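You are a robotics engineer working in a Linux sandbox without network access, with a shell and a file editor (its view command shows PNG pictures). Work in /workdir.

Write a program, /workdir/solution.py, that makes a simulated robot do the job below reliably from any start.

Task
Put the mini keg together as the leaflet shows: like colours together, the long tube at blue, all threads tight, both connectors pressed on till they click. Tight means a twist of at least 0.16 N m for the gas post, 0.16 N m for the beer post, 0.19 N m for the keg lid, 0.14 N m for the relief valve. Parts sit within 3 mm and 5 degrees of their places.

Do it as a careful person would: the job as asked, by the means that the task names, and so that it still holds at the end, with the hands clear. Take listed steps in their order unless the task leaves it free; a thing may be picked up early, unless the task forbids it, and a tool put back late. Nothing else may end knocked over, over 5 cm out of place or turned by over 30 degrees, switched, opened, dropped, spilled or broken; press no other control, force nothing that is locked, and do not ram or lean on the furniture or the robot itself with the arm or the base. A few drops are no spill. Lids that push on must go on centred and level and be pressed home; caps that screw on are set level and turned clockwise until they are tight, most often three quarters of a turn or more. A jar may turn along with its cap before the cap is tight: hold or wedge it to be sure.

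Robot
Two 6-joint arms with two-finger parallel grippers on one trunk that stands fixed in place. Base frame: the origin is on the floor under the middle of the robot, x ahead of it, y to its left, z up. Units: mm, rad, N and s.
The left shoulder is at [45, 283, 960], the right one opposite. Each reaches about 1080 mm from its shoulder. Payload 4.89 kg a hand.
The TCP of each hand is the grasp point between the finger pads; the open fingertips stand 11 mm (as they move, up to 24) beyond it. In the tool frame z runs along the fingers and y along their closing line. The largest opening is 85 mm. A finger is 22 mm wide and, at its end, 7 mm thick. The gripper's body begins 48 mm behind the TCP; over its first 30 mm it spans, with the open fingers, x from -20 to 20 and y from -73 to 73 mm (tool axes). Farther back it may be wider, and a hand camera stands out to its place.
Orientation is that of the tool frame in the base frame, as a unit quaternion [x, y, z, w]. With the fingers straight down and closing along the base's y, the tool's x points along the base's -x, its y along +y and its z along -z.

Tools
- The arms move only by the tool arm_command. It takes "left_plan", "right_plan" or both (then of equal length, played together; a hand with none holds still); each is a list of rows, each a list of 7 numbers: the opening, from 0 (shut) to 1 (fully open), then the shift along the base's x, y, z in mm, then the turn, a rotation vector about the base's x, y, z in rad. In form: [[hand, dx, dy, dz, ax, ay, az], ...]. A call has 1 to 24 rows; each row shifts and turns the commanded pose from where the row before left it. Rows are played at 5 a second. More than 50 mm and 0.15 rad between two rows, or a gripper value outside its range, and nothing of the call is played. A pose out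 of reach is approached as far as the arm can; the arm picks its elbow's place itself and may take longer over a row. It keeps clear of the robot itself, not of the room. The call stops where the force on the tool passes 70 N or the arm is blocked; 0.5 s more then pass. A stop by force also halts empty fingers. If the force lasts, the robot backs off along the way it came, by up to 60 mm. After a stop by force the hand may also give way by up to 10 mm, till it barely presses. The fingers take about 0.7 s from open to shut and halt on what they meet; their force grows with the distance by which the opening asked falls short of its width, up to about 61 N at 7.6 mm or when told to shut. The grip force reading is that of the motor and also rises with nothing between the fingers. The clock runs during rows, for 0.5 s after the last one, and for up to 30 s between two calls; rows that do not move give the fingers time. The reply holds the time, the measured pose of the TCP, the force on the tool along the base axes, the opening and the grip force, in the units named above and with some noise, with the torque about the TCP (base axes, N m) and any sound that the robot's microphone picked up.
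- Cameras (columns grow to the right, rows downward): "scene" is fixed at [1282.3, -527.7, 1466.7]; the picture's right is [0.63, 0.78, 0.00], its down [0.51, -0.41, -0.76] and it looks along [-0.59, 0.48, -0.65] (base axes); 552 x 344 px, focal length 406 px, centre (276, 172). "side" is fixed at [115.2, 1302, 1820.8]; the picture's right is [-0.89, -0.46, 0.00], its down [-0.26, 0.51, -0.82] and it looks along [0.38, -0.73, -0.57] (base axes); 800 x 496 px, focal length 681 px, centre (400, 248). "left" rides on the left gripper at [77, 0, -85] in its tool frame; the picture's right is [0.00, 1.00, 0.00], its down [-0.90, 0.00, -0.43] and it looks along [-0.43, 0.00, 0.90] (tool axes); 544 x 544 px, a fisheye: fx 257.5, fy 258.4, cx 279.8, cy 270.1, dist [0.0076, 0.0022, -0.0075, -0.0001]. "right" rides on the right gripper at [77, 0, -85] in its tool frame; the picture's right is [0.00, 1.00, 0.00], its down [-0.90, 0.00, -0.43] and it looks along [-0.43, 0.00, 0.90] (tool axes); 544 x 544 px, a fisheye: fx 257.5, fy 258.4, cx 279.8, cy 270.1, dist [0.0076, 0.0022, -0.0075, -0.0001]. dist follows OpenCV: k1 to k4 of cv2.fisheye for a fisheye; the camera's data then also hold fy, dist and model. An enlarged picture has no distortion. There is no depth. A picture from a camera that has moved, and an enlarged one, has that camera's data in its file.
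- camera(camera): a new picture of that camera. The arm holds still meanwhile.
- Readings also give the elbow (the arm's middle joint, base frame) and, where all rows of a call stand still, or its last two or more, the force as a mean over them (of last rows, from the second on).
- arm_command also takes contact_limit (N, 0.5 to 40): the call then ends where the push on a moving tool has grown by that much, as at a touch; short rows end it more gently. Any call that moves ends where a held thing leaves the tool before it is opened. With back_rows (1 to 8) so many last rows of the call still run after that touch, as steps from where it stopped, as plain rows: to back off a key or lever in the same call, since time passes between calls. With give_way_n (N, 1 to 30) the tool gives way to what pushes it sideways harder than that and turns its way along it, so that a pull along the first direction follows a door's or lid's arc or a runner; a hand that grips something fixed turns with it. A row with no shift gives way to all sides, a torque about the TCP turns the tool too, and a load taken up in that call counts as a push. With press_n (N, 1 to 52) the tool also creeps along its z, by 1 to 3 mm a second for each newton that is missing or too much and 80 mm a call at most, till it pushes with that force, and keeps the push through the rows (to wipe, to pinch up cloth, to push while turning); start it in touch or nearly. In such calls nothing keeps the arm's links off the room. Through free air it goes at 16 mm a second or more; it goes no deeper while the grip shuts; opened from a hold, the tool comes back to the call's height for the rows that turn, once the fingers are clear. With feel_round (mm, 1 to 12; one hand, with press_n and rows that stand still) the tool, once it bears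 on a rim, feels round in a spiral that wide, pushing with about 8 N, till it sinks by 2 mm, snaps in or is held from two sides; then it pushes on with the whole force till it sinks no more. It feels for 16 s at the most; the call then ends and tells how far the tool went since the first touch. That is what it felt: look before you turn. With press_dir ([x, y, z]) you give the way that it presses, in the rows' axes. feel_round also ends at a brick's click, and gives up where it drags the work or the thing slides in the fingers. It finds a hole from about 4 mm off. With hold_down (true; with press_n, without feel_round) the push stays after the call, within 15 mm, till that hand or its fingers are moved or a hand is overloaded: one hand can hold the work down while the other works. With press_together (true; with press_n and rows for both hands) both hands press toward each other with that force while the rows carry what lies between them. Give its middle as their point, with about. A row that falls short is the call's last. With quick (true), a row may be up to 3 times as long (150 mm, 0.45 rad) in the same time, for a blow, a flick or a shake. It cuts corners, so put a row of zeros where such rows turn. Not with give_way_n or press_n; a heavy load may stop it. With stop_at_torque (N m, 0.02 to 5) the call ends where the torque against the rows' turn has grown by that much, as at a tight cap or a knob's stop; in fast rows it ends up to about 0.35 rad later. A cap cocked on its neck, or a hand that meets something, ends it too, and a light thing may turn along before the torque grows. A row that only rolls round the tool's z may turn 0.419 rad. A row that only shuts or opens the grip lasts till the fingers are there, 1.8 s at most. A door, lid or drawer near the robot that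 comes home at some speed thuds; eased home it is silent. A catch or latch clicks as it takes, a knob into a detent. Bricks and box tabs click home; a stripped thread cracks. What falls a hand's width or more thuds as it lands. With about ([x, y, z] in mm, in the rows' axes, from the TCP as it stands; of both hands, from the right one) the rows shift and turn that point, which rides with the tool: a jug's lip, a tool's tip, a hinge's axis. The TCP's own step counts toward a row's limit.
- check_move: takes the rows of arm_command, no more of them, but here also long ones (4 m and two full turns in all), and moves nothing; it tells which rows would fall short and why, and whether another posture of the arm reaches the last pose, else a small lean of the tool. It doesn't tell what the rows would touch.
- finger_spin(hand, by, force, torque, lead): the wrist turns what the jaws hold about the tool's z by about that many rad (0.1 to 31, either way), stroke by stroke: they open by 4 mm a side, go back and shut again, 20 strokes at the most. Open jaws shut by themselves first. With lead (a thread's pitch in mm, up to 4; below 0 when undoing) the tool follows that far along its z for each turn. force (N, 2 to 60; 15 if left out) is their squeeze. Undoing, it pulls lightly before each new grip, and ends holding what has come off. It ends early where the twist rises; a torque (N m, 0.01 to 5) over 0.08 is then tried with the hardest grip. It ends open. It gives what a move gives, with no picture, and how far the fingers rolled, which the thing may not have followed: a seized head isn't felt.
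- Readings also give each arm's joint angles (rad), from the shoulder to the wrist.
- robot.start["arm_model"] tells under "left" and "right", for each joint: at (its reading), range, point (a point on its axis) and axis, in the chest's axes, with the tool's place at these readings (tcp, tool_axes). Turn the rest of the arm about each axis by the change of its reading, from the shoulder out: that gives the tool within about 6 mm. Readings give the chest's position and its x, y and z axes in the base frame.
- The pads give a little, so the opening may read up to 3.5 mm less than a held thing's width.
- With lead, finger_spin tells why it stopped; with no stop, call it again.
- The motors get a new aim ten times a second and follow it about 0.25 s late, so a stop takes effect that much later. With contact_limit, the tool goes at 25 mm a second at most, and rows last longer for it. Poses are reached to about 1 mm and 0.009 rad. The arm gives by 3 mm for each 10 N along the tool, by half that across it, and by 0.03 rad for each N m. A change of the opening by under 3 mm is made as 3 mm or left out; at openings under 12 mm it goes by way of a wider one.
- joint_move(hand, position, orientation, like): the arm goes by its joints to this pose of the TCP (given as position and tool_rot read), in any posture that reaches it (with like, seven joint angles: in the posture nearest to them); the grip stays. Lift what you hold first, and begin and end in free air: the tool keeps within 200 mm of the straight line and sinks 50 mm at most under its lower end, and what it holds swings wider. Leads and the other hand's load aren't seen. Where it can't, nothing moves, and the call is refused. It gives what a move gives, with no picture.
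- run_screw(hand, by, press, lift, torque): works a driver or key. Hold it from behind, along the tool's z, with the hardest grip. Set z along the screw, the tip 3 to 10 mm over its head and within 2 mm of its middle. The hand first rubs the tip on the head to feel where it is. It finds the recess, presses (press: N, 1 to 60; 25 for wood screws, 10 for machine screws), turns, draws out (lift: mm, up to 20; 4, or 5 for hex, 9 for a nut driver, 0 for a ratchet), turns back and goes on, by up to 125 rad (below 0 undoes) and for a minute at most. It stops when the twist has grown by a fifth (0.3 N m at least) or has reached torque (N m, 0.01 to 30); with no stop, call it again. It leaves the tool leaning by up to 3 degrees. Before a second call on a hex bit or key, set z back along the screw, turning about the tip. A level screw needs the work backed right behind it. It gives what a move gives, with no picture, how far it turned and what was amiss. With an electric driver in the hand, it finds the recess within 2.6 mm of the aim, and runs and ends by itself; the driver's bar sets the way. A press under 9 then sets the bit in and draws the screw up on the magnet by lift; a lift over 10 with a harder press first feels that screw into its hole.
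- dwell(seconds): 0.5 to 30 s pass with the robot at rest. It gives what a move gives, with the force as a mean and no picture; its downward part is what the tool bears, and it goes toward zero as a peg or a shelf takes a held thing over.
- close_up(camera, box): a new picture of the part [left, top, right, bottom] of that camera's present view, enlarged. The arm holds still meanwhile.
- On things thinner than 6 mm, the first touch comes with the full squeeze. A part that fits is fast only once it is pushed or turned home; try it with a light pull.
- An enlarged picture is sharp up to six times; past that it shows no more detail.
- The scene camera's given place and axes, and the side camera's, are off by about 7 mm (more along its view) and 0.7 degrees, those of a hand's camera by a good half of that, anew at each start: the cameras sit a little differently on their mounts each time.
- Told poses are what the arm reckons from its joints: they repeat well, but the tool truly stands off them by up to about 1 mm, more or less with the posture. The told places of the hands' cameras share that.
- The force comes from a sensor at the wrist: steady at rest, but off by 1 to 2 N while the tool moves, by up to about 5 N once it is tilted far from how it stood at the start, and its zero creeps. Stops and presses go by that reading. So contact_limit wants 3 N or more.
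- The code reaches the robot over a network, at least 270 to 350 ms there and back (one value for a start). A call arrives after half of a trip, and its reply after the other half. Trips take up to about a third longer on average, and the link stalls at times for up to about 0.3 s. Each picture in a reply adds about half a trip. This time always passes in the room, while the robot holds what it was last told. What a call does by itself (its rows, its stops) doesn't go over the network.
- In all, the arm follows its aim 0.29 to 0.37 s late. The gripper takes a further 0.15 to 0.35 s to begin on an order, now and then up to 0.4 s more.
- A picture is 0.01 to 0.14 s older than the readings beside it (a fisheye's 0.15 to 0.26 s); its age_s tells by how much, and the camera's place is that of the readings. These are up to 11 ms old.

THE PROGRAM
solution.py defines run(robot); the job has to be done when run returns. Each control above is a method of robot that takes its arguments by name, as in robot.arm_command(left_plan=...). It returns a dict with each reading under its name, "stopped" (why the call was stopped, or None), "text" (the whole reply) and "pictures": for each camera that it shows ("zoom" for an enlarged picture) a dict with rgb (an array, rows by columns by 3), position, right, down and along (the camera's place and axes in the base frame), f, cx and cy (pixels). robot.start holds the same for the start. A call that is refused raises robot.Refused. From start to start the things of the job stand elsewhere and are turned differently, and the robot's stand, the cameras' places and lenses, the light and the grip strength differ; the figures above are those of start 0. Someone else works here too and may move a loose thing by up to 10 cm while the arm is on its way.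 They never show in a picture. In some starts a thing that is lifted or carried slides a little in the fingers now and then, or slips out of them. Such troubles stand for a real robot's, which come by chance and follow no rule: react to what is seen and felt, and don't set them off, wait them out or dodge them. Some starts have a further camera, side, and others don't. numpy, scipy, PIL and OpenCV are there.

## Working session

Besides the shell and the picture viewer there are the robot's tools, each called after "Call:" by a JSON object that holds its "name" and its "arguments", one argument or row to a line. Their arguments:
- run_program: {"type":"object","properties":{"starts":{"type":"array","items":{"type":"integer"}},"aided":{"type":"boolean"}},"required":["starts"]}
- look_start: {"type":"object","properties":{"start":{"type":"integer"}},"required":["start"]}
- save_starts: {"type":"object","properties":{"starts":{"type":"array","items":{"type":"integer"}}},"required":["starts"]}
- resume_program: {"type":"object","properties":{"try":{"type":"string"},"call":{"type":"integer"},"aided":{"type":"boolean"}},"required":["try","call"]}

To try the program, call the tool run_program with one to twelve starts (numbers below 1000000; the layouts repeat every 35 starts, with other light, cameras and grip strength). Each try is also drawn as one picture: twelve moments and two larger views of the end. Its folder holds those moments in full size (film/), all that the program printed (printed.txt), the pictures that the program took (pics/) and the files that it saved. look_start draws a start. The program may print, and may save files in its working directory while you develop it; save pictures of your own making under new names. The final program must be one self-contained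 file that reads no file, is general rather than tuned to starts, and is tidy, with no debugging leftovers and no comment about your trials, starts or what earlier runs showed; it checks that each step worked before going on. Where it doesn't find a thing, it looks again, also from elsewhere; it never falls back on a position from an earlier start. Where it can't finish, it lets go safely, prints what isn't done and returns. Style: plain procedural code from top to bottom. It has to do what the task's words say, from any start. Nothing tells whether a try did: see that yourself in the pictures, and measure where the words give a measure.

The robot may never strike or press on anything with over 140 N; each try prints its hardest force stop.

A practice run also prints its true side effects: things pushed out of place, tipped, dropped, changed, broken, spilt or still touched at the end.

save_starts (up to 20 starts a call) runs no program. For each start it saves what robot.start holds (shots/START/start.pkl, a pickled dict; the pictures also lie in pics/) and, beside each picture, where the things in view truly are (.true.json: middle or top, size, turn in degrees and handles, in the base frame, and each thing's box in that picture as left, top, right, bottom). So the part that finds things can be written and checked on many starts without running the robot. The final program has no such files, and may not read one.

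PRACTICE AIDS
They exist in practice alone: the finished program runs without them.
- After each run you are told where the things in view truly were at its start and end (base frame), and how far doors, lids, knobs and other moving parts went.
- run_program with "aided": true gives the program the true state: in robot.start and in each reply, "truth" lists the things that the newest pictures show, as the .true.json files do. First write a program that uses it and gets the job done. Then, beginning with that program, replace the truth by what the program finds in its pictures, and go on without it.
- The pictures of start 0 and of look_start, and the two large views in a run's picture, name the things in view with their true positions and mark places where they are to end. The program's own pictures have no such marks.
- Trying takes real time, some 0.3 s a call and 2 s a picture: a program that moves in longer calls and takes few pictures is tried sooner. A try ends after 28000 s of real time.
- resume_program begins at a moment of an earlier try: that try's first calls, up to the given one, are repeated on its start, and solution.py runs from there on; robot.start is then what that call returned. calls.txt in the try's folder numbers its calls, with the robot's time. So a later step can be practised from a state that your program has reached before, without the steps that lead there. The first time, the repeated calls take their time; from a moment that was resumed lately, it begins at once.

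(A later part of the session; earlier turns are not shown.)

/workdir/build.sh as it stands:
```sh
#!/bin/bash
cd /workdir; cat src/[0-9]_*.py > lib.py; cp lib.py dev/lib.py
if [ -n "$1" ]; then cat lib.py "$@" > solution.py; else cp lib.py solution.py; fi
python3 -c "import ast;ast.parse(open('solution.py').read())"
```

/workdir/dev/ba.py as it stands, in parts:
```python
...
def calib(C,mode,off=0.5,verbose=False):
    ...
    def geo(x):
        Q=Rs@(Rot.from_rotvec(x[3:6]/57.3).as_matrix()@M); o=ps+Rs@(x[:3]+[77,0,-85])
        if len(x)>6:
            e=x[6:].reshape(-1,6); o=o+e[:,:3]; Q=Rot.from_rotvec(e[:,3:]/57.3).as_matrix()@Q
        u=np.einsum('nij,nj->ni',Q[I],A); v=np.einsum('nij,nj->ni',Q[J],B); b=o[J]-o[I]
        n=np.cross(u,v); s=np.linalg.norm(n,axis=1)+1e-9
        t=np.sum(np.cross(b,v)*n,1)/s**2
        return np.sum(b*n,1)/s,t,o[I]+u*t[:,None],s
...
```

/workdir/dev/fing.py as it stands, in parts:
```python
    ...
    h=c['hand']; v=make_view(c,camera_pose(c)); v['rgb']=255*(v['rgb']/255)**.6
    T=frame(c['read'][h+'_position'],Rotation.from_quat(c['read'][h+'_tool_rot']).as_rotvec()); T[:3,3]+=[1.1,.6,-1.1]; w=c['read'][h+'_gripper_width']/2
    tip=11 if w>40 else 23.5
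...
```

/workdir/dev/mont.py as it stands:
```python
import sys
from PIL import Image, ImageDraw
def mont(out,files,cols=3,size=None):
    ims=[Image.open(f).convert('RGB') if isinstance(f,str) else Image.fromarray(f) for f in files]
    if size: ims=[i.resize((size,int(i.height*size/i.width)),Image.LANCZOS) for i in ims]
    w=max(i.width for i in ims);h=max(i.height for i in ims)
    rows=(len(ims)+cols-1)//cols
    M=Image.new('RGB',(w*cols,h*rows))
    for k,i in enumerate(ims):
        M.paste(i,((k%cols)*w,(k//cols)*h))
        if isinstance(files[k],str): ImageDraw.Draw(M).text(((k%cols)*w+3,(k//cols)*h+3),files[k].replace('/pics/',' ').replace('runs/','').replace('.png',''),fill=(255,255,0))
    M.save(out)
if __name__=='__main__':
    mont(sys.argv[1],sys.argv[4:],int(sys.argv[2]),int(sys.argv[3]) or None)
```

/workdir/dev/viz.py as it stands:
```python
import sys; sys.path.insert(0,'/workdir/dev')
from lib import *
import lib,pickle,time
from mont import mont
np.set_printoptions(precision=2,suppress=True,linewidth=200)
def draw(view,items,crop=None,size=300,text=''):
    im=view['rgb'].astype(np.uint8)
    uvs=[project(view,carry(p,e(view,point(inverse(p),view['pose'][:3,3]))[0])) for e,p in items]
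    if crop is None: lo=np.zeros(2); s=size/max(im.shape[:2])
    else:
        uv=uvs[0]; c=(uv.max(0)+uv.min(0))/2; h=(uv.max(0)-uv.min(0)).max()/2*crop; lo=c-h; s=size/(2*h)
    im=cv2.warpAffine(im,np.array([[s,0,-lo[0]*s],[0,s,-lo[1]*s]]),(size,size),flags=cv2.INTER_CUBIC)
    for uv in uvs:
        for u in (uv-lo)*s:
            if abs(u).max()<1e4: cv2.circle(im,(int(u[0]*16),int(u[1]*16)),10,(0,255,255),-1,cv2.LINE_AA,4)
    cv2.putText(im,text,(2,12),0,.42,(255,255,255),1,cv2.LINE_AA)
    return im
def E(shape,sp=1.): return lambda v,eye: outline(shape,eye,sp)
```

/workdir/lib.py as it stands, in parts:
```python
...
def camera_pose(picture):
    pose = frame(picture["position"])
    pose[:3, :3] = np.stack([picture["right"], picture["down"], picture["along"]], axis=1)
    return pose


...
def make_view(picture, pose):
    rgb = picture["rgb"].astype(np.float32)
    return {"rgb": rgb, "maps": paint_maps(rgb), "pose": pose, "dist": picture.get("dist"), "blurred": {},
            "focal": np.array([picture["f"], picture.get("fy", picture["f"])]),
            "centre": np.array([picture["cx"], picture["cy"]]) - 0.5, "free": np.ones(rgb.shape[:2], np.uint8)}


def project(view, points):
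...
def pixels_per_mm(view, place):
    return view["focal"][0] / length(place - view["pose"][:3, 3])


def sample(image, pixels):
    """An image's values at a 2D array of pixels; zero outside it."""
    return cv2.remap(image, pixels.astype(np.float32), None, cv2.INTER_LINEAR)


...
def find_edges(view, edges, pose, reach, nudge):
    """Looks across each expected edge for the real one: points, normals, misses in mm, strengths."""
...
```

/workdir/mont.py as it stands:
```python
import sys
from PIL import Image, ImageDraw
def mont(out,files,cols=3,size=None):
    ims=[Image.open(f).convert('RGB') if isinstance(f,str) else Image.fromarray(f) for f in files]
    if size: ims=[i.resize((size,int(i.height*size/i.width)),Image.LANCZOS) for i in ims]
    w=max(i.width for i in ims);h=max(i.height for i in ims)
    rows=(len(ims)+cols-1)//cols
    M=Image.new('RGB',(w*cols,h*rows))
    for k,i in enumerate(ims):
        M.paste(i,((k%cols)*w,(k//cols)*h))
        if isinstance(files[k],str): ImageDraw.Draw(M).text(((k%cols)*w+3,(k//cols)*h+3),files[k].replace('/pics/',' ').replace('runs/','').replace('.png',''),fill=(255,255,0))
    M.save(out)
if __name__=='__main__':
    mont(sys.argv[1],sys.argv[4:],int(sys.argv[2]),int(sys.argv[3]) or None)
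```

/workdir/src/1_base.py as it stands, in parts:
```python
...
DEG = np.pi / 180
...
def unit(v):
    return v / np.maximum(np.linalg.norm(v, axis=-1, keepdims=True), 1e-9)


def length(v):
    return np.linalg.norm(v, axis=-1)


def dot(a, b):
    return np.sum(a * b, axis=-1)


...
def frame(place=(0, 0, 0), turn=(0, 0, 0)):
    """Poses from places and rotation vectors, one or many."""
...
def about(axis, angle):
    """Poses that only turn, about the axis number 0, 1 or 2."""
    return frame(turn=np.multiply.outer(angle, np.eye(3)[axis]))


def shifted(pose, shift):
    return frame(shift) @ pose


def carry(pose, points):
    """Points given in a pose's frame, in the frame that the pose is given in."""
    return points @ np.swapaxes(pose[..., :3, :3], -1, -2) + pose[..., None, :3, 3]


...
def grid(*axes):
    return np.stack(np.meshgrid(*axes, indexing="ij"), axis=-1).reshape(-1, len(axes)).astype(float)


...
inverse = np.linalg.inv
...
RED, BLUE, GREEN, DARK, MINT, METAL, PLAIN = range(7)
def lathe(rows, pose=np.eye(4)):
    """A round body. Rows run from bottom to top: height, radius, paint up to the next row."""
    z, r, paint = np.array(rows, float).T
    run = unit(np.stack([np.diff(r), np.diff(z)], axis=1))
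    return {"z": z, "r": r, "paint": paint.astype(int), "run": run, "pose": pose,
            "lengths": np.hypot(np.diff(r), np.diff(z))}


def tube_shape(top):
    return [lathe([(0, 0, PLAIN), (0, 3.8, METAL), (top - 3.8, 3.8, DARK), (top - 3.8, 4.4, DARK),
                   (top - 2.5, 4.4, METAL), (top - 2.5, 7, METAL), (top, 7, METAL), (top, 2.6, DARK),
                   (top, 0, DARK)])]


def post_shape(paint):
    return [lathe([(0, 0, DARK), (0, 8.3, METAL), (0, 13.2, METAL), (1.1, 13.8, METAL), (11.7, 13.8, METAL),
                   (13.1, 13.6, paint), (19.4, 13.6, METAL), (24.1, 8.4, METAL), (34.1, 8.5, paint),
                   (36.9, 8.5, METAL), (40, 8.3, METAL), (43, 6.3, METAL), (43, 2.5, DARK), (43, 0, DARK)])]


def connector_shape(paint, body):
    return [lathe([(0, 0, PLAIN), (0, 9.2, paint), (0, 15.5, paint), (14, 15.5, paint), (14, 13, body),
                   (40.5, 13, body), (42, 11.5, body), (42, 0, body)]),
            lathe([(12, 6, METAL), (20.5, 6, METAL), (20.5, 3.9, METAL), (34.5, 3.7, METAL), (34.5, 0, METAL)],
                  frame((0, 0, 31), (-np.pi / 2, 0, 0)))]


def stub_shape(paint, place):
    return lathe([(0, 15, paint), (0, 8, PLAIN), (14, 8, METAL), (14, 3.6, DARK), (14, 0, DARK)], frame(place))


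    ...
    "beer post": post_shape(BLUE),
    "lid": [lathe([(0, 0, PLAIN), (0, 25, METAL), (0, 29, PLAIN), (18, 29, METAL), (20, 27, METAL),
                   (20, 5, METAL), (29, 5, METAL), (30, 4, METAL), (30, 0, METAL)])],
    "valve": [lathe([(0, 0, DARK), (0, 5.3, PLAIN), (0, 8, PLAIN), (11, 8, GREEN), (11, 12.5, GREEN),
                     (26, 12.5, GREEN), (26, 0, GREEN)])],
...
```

View /workdir/pics/m.png

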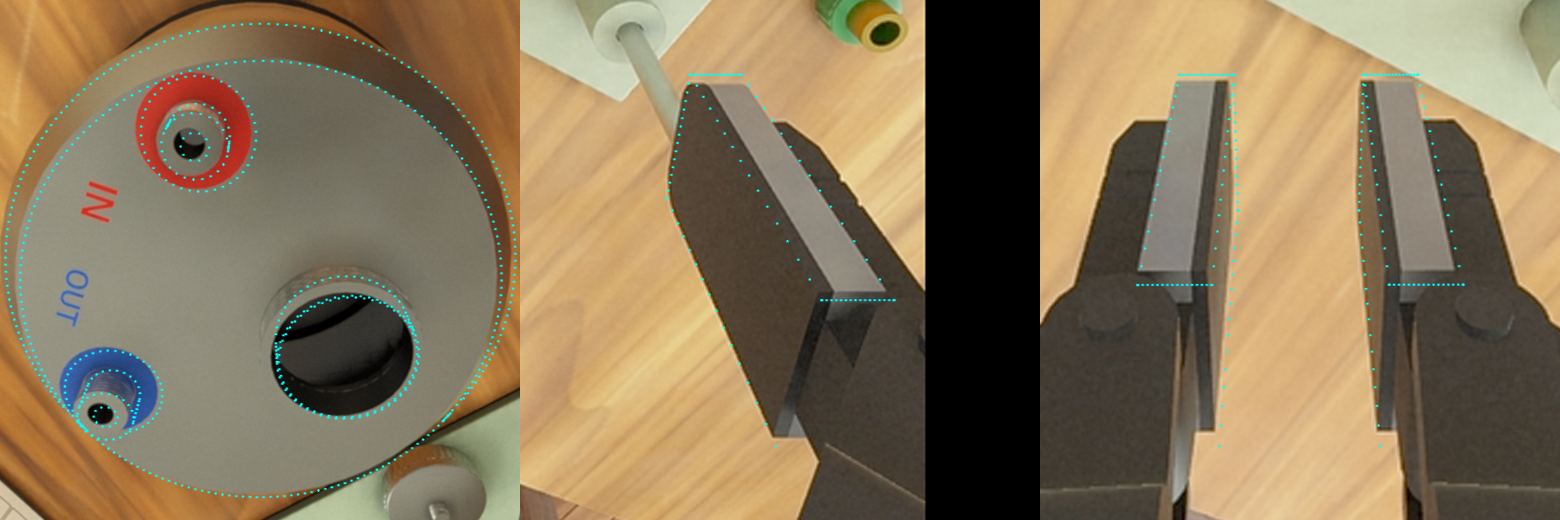

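```bash
cd /workdir; python3 - <<'E'
s=open('src/1_base.py').read()
a=s.index('def tube_shape'); b=s.index('def stub_shape')
s=s[:a]+'''def tube_shape(top):
    return [lathe([(0, 0, PLAIN), (0, 3.8, METAL), (top - 4.5, 3.8, DARK), (top - 4.5, 4.2, DARK),
                   (top - 3, 4.2, METAL), (top - 3, 7, METAL), (top, 7, METAL), (top, 2.4, DARK),
                   (top, 0, DARK)])]


def post_shape(paint):
    return [lathe([(0, 0, DARK), (0, 8.6, METAL), (0, 13.5, METAL), (1.1, 13.8, METAL), (11.7, 13.8, METAL),
                   (13.1, 13.6, paint), (19.4, 13.6, METAL), (24.1, 8.5, METAL), (34.1, 8.6, paint),
                   (36.9, 8.6, METAL), (40, 8.4, METAL), (43, 7, METAL), (43, 2.7, DARK), (43, 0, DARK)])]


def connector_shape(paint, body):
    return [lathe([(0, 0, PLAIN), (0, 9.9, paint), (0, 15.5, paint), (14, 15.5, paint), (14, 12.5, body),
                   (40.5, 12.5, body), (42, 11, body), (42, 0, body)]),
            lathe([(12, 6, METAL), (20, 6, METAL), (20, 3.9, METAL), (34.5, 3.7, METAL), (34.5, 0, METAL)],
                  frame((0, 0, 31), (-np.pi / 2, 0, 0)))]


'''+s[b:]
s=s.replace('(18, 29, METAL), (20, 27, METAL)','(19, 29.2, METAL), (20, 28.2, METAL)').replace('(0, 29, PLAIN)','(0, 29.2, PLAIN)').replace('(0, 5.3, PLAIN), (0, 8, PLAIN), (11, 8, GREEN), (11, 12.5, GREEN)','(0, 5.2, PLAIN), (0, 8, PLAIN), (12, 8, GREEN), (12, 12.5, GREEN)')
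open('src/1_base.py','w').write(s)
E
./build.sh
cat > dev/ba2.py <<'E'
from viz import *
import ba
from scipy.optimize import least_squares
MOUNT=frame([77,0,-85]); MOUNT[:3,:3]=ba.M
def tool(c):
    h=c['hand']; T=camera_pose(c)@inverse(MOUNT); T[:3,3]=c['read'][h+'_position']; return T
def mount(x):
    m=frame(turn=x[3:6]*DEG)@MOUNT; m[:3,3]=MOUNT[:3,3]+x[:3]; return m
def refine(C):
    x=np.r_[ba.calib(C,1),0,0,0]; s=np.sign(C[0]['position'][1]); T=[tool(c) for c in C]
    V=[make_view(c,None) for c in C]
    G=np.stack(np.meshgrid(np.arange(620,1000,.5),s*np.arange(120,520,.5),[740.],indexing='ij'),-1)[:,:,0]
    for it in range(2):
        O=[]
        for v,t in zip(V,T):
            v['pose']=t@mount(x); g=np.log(v['rgb'].mean(2)+10); uv=project(v,G); o=sample(g,uv); rgb=sample(v['rgb'],uv)+12
            ok=cv2.erode(((np.log(rgb[...,0]/rgb[...,2])>.7)&(rgb[...,0]>90)).astype(np.uint8),np.ones((61,61)))
            o=cv2.GaussianBlur(o,(0,0),1.5)-cv2.GaussianBlur(o,(0,0),6); o=o/np.sqrt(cv2.GaussianBlur(o*o,(0,0),15)+1e-6)
            O.append((np.clip(128+40*o,0,255).astype(np.uint8),ok))
        obs=[]
        for i in range(len(C)):
            for j in range(i):
                p=cv2.goodFeaturesToTrack(O[i][0],40,.05,25,mask=O[i][1]&O[j][1],blockSize=31)
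                if p is None: continue
                q,st,er=cv2.calcOpticalFlowPyrLK(O[i][0],O[j][0],p,None,winSize=(45,45),maxLevel=1); k=(st[:,0]>0)&(er[:,0]<14)
                if not k.any(): continue
                r=[]
                for n,u in((i,p),(j,q)):
                    P=np.c_[620+u[k,0,1]*.5,s*(120+u[k,0,0]*.5),np.full(k.sum(),740.)]; r.append(carry(inverse(V[n]['pose']),P))
                obs.append((i,j,*r))
        def res(y):
            m=mount(y); o=[]; e=y[9:].reshape(-1,6)
            Ps=[shifted(t,ee[:3])@m@frame(turn=ee[3:]*DEG) for t,ee in zip(T,e)]; n=np.array([y[7]/1000,y[8]/1000,1])
            for i,j,a,b in obs:
                r=[]
                for k,u in((i,a),(j,b)):
                    d=u@Ps[k][:3,:3].T; c=Ps[k][:3,3]; r.append(c+d*(([800,s*300,740+y[6]]-c)@n/(d@n))[:,None])
                o.append((r[0]-r[1])[:,:2].ravel())
            return np.concatenate(o+[(e*[1,1,1,6,6,6]).ravel(),y[7:9]*.2])
        y=least_squares(res,np.r_[x,np.zeros(6*len(C))],loss='soft_l1',f_scale=.3).x; x=y[:9]
    print('  refined',x,'mad',np.median(abs(res(y))).round(3),len(res(y)),y[9:].reshape(-1,6).std(0))
    return x
if __name__=='__main__':
  X={}
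  for s in (0,1,5):
    D=pickle.load(open(f'runs/008_start{s}/data.pkl','rb'))
    for h in('left','right'):
        X[s,h]=refine([c for c in D if c['tag']=='calz' and c['hand']==h])
  pickle.dump(X,open('dev/X.pkl','wb'))
E
time python3 dev/ba2.py | grep refined
cat > dev/fing2.py <<'E'
from ba2 import *
X=pickle.load(open('dev/X.pkl','rb'))
def wires(g,k):
    a,L,th,rub,c,d,w0,t0,t1,fx,fz=g; w,t=((w0,t0),(k,t1))[k<40]
    W=np.array([[[-a,w,t-5],[-a,w,t-L+1]],[[-6,w,t],[6,w,t]],[[a,w+th,t-5],[a,w+th,t-L+1]],[[a,w+rub,t-5],[a,w+rub,t-L+1]],[[a-c,w+1,t-d],[a-c,w+th-1,t-d]],[[a,w+2.5,t-L],[a,w+th-.5,t-L]],[[-a,w+.5,t-L],[-a,w+3,t-L]]])
    W=np.r_[W,W*[1,-1,1]]; return np.linspace(W[:,0],W[:,1],10).transpose(1,0,2).reshape(-1,3),np.repeat(unit(W[:,1]-W[:,0]),10,0)
def EE(g):
    def e(v,eye):
        P,T=wires(g,v['w']); return P,T,np.cross(T,eye-P)/100,np.full((len(P),2),PLAIN)
    return e
g=np.array([11,35.5,7,1.8,.5,1.7,42.6,10.5,23.2,0,0.])
S=[]
for s in (0,1,5):
    D=pickle.load(open(f'runs/008_start{s}/data.pkl','rb'))
    for h in('left','right'):
        V=[]
        for c in D:
            if c['tag']=='fingz' and c['hand']==h: v=make_view(c,mount(X[s,h])); v['w']=c['read'][h+'_gripper_width']/2; V.append(v)
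        S.append(V)
y=np.r_[g,np.zeros(6*8)]
for reach in (3,2,1.5,1,1,.7,.7):
    obs=[]
    for k,V in enumerate(S):
        e=y[len(g):].reshape(-1,8)[k]
        for n,v in enumerate(V):
            vv=dict(v,w=v['w']+e[6]*n); P,N,m,s=find_edges(vv,EE(y[:len(g)]),frame(e[:3],e[3:6]*DEG)@frame([0,e[7]*n,0]),reach,np.zeros(2)); sc=pixels_per_mm(v,P.mean(0))
            obs.append((k,n,v,project(v,P)+N*m[:,None]*sc,N,s,sc))
    def res(y):
        E_=y[len(g):].reshape(-1,8); o=[]
        for k,n,v,uv,N,s,sc in obs:
            e=E_[k]; P=carry(frame(e[:3],e[3:6]*DEG)@frame([0,e[7]*n,0]),wires(y[:len(g)],float(v['w']+e[6]*n))[0]); o.append(dot(project(v,P)-uv,N)/sc*s)
        return np.concatenate(o+[E_.ravel()*.05,(y[:len(g)]-g)*.02,[y[0]-11,y[6]-42.6]])
    y=least_squares(res,y,loss='cauchy',f_scale=.1*reach).x
print(y[:len(g)],np.median(abs(res(y)))); print(y[len(g):].reshape(-1,8))
E
sed -i 's/\[k<40\]/[int(k<40)]/' dev/fing2.py; python3 dev/fing2.py
```

```text
  refined [-0.54 -0.29  9.9  -0.05  0.16 -0.22  3.05 -0.66  0.96] mad 0.129 1068 [0.15 0.14 0.48 0.05 0.02 0.02]
  refined [ 0.97 -0.63  0.27 -0.26  0.16 -0.05 -0.46  1.79 -1.57] mad 0.115 732 [0.12 0.08 0.22 0.01 0.01 0.02]
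  refined [-3.03  1.21  2.01  0.16 -0.14 -0.35  0.35  0.52  0.52] mad 0.11 676 [0.07 0.09 0.24 0.01 0.01 0.02]
  refined [ 0.2  -0.39 -4.64 -0.2   0.18 -0.03  3.14  0.98 -0.65] mad 0.097 1100 [0.12 0.18 0.27 0.03 0.01 0.02]
  refined [-0.59 -0.4   3.13 -0.31 -0.2  -0.16  0.    0.    0.  ] mad 0.0 44 [0. 0. 0. 0. 0. 0.]
  refined [-5.69 -3.29  1.25 -1.75  0.12  0.01 -5.94 -0.   -0.  ] mad 0.004 52 [0.01 0.01 0.   0.   0.   0.  ]
real	0m13.691s
user	0m20.050s
sys	0m0.711s
Traceback (most recent call last):
  File "/workdir/dev/fing2.py", line 33, in <module>
    y=least_squares(res,y,loss='cauchy',f_scale=.1*reach).x
      ~~~~~~~~~~~~~^^^^^^^^^^^^^^^^^^^^^^^^^^^^^^^^^^^^^^
  File "/workdir/dev/fing2.py", line 31, in res
    e=E_[k]; P=carry(frame(e[:3],e[3:6]*DEG)@frame([0,e[7]*n,0]),wires(y[:len(g)],float(v['w']+e[6]*n))[0]); o.append(dot(project(v,P)-uv,N)/sc*s)
                                                                                                                          ~~~~~~~~~~~~^~~
ValueError: operands could not be broadcast together with shapes (140,2) (131,2) 
```

```bash
cd /workdir; python3 - <<'E'
s=open('dev/ba2.py').read()
s=s.replace("x=np.r_[ba.calib(C,1),0,0,0]","x=np.r_[ba.calib(C,1),0,0,0,0,0,0]").replace("y[9:]","y[12:]").replace("x=y[:9]","x=y[:12]")
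s=s.replace("d=u@Ps[k]","d=(u*[1+y[9]/100,1+y[9]/100,1]+u[:,2:]*[y[10]/257,y[11]/257,0])@Ps[k]").replace("y[7:9]*.2]","y[7:9]*.2,y[9:12]*.3]").replace("er[:,0]<14","er[:,0]<22").replace("(0,0),1.5)-cv2.GaussianBlur(o,(0,0),6)","(0,0),2)-cv2.GaussianBlur(o,(0,0),7)").replace("rgb[...,0]>90","rgb[...,0]>70").replace(">.7)",">.55)")
open('dev/ba2.py','w').write(s)
s=open('dev/fing2.py').read()
s=s.replace("P,N,m,s=find_edges(vv,","lib.sample=lambda im,px:sample(im,px) if im.dtype!=np.uint8 else np.ones(px.shape[:2]); P,N,m,s=find_edges(vv,")
open('dev/fing2.py','w').write(s)
E
python3 dev/ba2.py | grep refined; python3 dev/fing2.py; python3 - <<'E'
import pickle
from mont import mont
D=pickle.load(open(f'runs/008_start5/data.pkl','rb'));D1=pickle.load(open(f'runs/008_start1/data.pkl','rb'))
mont('pics/m.png',[c['rgb'] for c in D if c['tag']=='calz'][2::7]+[c['rgb'] for c in D1 if c['tag']=='calz'][2::7],4,400)
E
```

```text
  refined [-17068.49 -44719.6  -84905.97     -6.89      1.98   -101.5     524.77     -0.        0.     -100.       -0.        0.  ] mad 0.0 183 [0.   0.   0.   0.   0.01 0.  ]
  refined [-13666.6   41253.28 -74575.85      7.14      0.53    100.62    523.06     -0.       -0.     -100.        0.        0.  ] mad 0.0 153 [0.   0.   0.   0.   0.02 0.  ]
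  refined [  39.22   -5.79 -176.1     0.74   -1.25   -1.17   81.68   -0.08    0.24  -16.62    0.16  -18.23] mad 0.762 129 [0.3  0.2  0.28 0.74 0.44 0.56]
  refined [ -9559.01  31734.85 -59853.11      5.43      0.48    100.6     524.27     -0.        0.     -100.        0.        0.  ] mad 0.0 169 [0.   0.   0.   0.01 0.02 0.  ]
  refined [ 1.19 -1.36 -3.69 -0.36 -0.25 -0.25 16.27 -1.89  0.98 -0.51  0.2  -0.29] mad 0.251 613 [0.99 0.1  1.49 0.03 0.07 0.06]
  refined [  -1.19   23.7  -119.31    1.57    3.14    2.56   52.71    0.06   -0.37   -0.21   -0.08   -6.36] mad 0.226 75 [0.3  0.22 0.11 0.45 0.36 0.02]
[   0.54    1.3     0.14   -0.13   -0.2     0.87    1.95 -195.89 -195.32   -0.     -0.  ] 0.06380461296760641
[[ -373.92  -220.52    -0.01     0.77     0.47    60.98    -6.58 -1219.17]
 [   -0.38   231.09     0.07   114.66   -18.87   -43.48     0.12 -6089.47]
 [  112.28    -0.14   -54.04    -1.66     0.22    -5.74    -7.7      0.05]
 [   39.48     0.35     0.17   -18.91   -31.13    61.64    -0.02   161.36]
 [   83.66    -0.29   111.17    -0.3      2.55     0.25    -7.93     0.03]
 [   73.41    36.16    -0.34    -3.88     0.19    -1.07    -8.09    -0.44]]
```

View /workdir/pics/m.png

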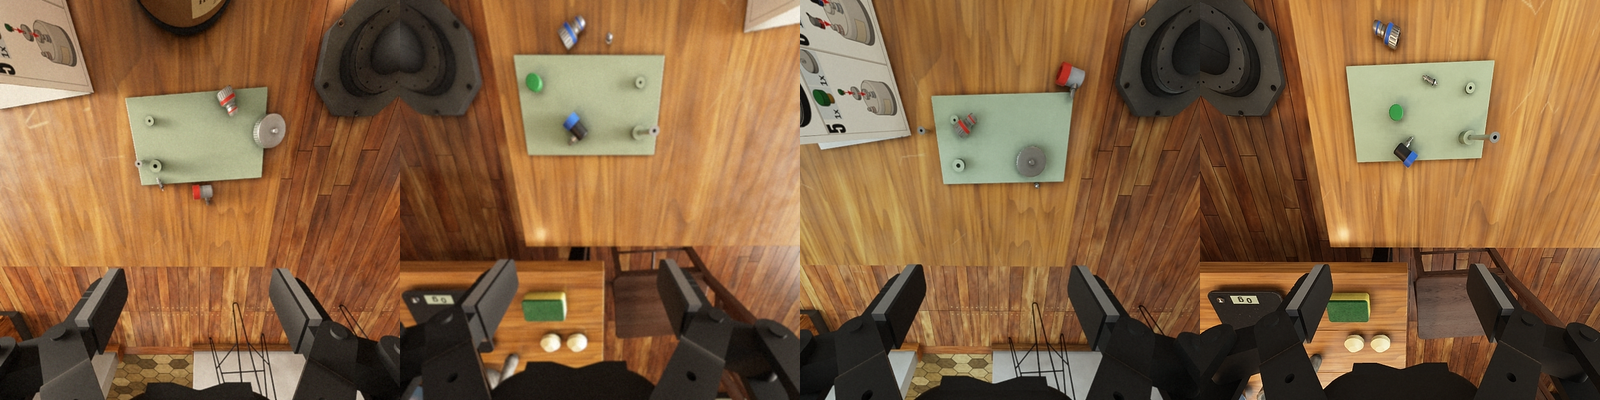

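```bash
cd /workdir; python3 - <<'E'
s=open('dev/ba.py').read()
s=s.replace("    return x\nif __name__","""    A0,B0=A.copy(),B.copy()
    def r2(y):
        A[:]=A0*[1+y[-1]/100,1+y[-1]/100,1]; B[:]=B0*[1+y[-1]/100,1+y[-1]/100,1]
        e,t,P,s=geo(y[:-1]); return np.r_[(e*330/t)[ok],(y[6:-1].reshape(-1,6)*[1.5,1.5,1.5,10,10,10]).ravel(),y[-1]*wf]
    for wf in(.1,100):
        y=least_squares(r2,np.r_[x,np.zeros(6*len(C)+1)],loss='soft_l1',f_scale=.4).x; e,t,P,s=geo(y[:-1])
        print('  focal',y[:6],y[-1:],np.median(P[k,2]).round(1))
    return y[:6]
if __name__""")
open('dev/ba.py','w').write(s)
s=open('dev/ba2.py').read()
s=s.replace("X[s,h]=refine([c for c in D if c['tag']=='calz' and c['hand']==h])","X[s,h]=ba.calib([c for c in D if c['tag']=='calz' and c['hand']==h],1)")
open('dev/ba2.py','w').write(s)
E
python3 dev/ba2.py | grep focal; python3 dev/fing2.py
```

```text
  focal [-0.07 -0.17  9.32 -0.01  0.2  -0.16] [-0.38] 741.3
  focal [-0.71 -0.16 10.69 -0.02  0.21 -0.15] [-0.] 740.3
  focal [ 1.15 -0.94  0.14 -0.26  0.21 -0.04] [-0.28] 739.8
  focal [ 0.61 -0.95  1.13 -0.25  0.23 -0.05] [-0.] 739.0
  focal [-2.27  0.96  1.14  0.16 -0.13 -0.34] [-0.41] 740.5
  focal [-2.99  0.96  2.63  0.15 -0.11 -0.33] [-0.] 739.3
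  focal [-0.27 -0.75 -3.03 -0.17  0.22 -0.03] [0.23] 740.2
  focal [ 0.19 -0.73 -3.84 -0.17  0.21 -0.03] [0.] 740.8
  focal [ 0.1  -0.59  2.62 -0.33 -0.28 -0.17] [-0.17] 741.2
  focal [-0.19 -0.58  3.21 -0.34 -0.27 -0.16] [-0.] 740.9
  focal [-3.22  6.73 -2.66 -0.27 -0.05  0.09] [-0.37] 741.6
  focal [-3.88  6.77 -1.34 -0.26 -0.03  0.08] [-0.] 740.6
[10.9  37.3   6.58  1.42  0.86  2.32 42.62 11.5  24.84 -0.    0.  ] 0.017350235623545016
[[ 0.47 -0.36  0.09  0.01  0.09  0.08  0.18  0.  ]
 [ 0.45 -0.49  0.39  0.02  0.07 -0.03  0.14 -0.  ]
 [ 0.26 -0.4   0.24 -0.    0.16  0.02  0.12  0.02]
 [ 0.52 -0.28 -0.12  0.    0.09 -0.16  0.02  0.01]
 [ 0.94 -0.32 -0.14  0.05 -0.04  0.04  0.18  0.03]
 [ 0.72 -0.25 -0.07 -0.19  0.01 -0.14  0.26  0.03]]
```

```bash
cd /workdir
cat > dev/col.py <<'E'
from viz import *
import json,glob
def truth(s):
    d={}
    for f in sorted(glob.glob(f'/workdir/shots/{s%35}/pics/*.true.json')):
        for t in json.load(open(f))['things']: d[(t['name'],tuple(t['centre']))]=t
    return list(d.values())
if __name__=='__main__':
  A=[]
  for s in range(35):
    d=pickle.load(open(f'shots/{s}/start.pkl','rb')); T=truth(s); k=[t for t in T if t['name']=='mini keg'][0]
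    for n,c in d['pictures'].items():
        v=make_view(c,camera_pose(c)); B=[t for t in T if 'board' in t['name'] and {'left':'gas','right':'beer'}.get(n,'') in t['name']]
        if not B: continue
        g=grid(np.arange(-50,51,5),np.arange(-50,51,5),[0])
        b=np.concatenate([g+[*t['centre'][:2],749] for t in B]); w=np.concatenate([carry(frame([*t['centre'][:2],740],[0,0,t['yaw']*DEG]),grid([-120,-110,-100,100,110,120],np.arange(-80,100,5),[0])) for t in B])
        r=[]
        for P in(b,w):
            x=sample(v['rgb'],project(v,P)[None])[0]+12; r+=[np.median(np.log(x[:,0]/x[:,1])),np.median(np.log(x[:,1]/x[:,2])),np.median(x[:,1])]
        A.append(r+[n in('left','right')])
  A=np.array(A); A=np.c_[A,A[:,3:5]-A[:,:2]]
  for k in(0,1): print(np.percentile(A[A[:,6]==k],[0,3,25,50,75,97,100],axis=0))
  R=[]
  for s in range(35):
    T=truth(s); k=np.array([t for t in T if t['name']=='mini keg'][0]['centre']); a=about(2,45*DEG*(s in(23,31)))
    for t in T:
        if 'size' in t and t['name'] not in('sponge','pastry ball','mini keg'): R.append(['board' in t['name'],*(a[:3,:3]@(t['centre']-k))[:2]])
  R=np.array(R); R[:,2]=abs(R[:,2]); 
  for k in(0,1): print(R[R[:,0]==k].min(0),R[R[:,0]==k].max(0),length(R[R[:,0]==k,1:]).min())
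E
python3 dev/col.py
```

```text
[[ -0.14   0.03 148.81  -0.     0.13 108.94   0.     0.09  -0.07]
 [ -0.1    0.07 161.1    0.14   0.27 112.49   0.     0.18   0.22]
 [ -0.07   0.13 182.32   0.3    0.49 123.12   0.     0.34   0.33]
 [ -0.04   0.18 199.44   0.34   0.55 138.95   0.     0.38   0.35]
 [ -0.01   0.22 212.25   0.36   0.59 150.49   0.     0.41   0.39]
 [  0.02   0.26 240.45   0.44   0.63 183.49   0.     0.44   0.45]
 [  0.04   0.27 266.21   0.44   0.69 204.56   0.     0.45   0.58]]
[[ -0.15   0.03 156.96   0.13   0.24 107.85   1.     0.18   0.13]
 [ -0.09   0.04 178.04   0.16   0.28 116.68   1.     0.19   0.17]
 [ -0.05   0.09 206.16   0.22   0.42 145.49   1.     0.25   0.3 ]
 [ -0.03   0.13 223.47   0.28   0.48 162.55   1.     0.31   0.34]
 [ -0.01   0.16 237.83   0.32   0.53 181.88   1.     0.36   0.38]
 [  0.02   0.24 264.41   0.36   0.59 208.2    1.     0.4    0.44]
 [  0.04   0.25 266.     0.4    0.62 217.43   1.     0.41   0.47]]
[   0. -208.  149.] [  0. 206. 452.] 161.38463371709216
[  1. -58. 227.] [  1.  91. 392.] 238.75719884434898
```

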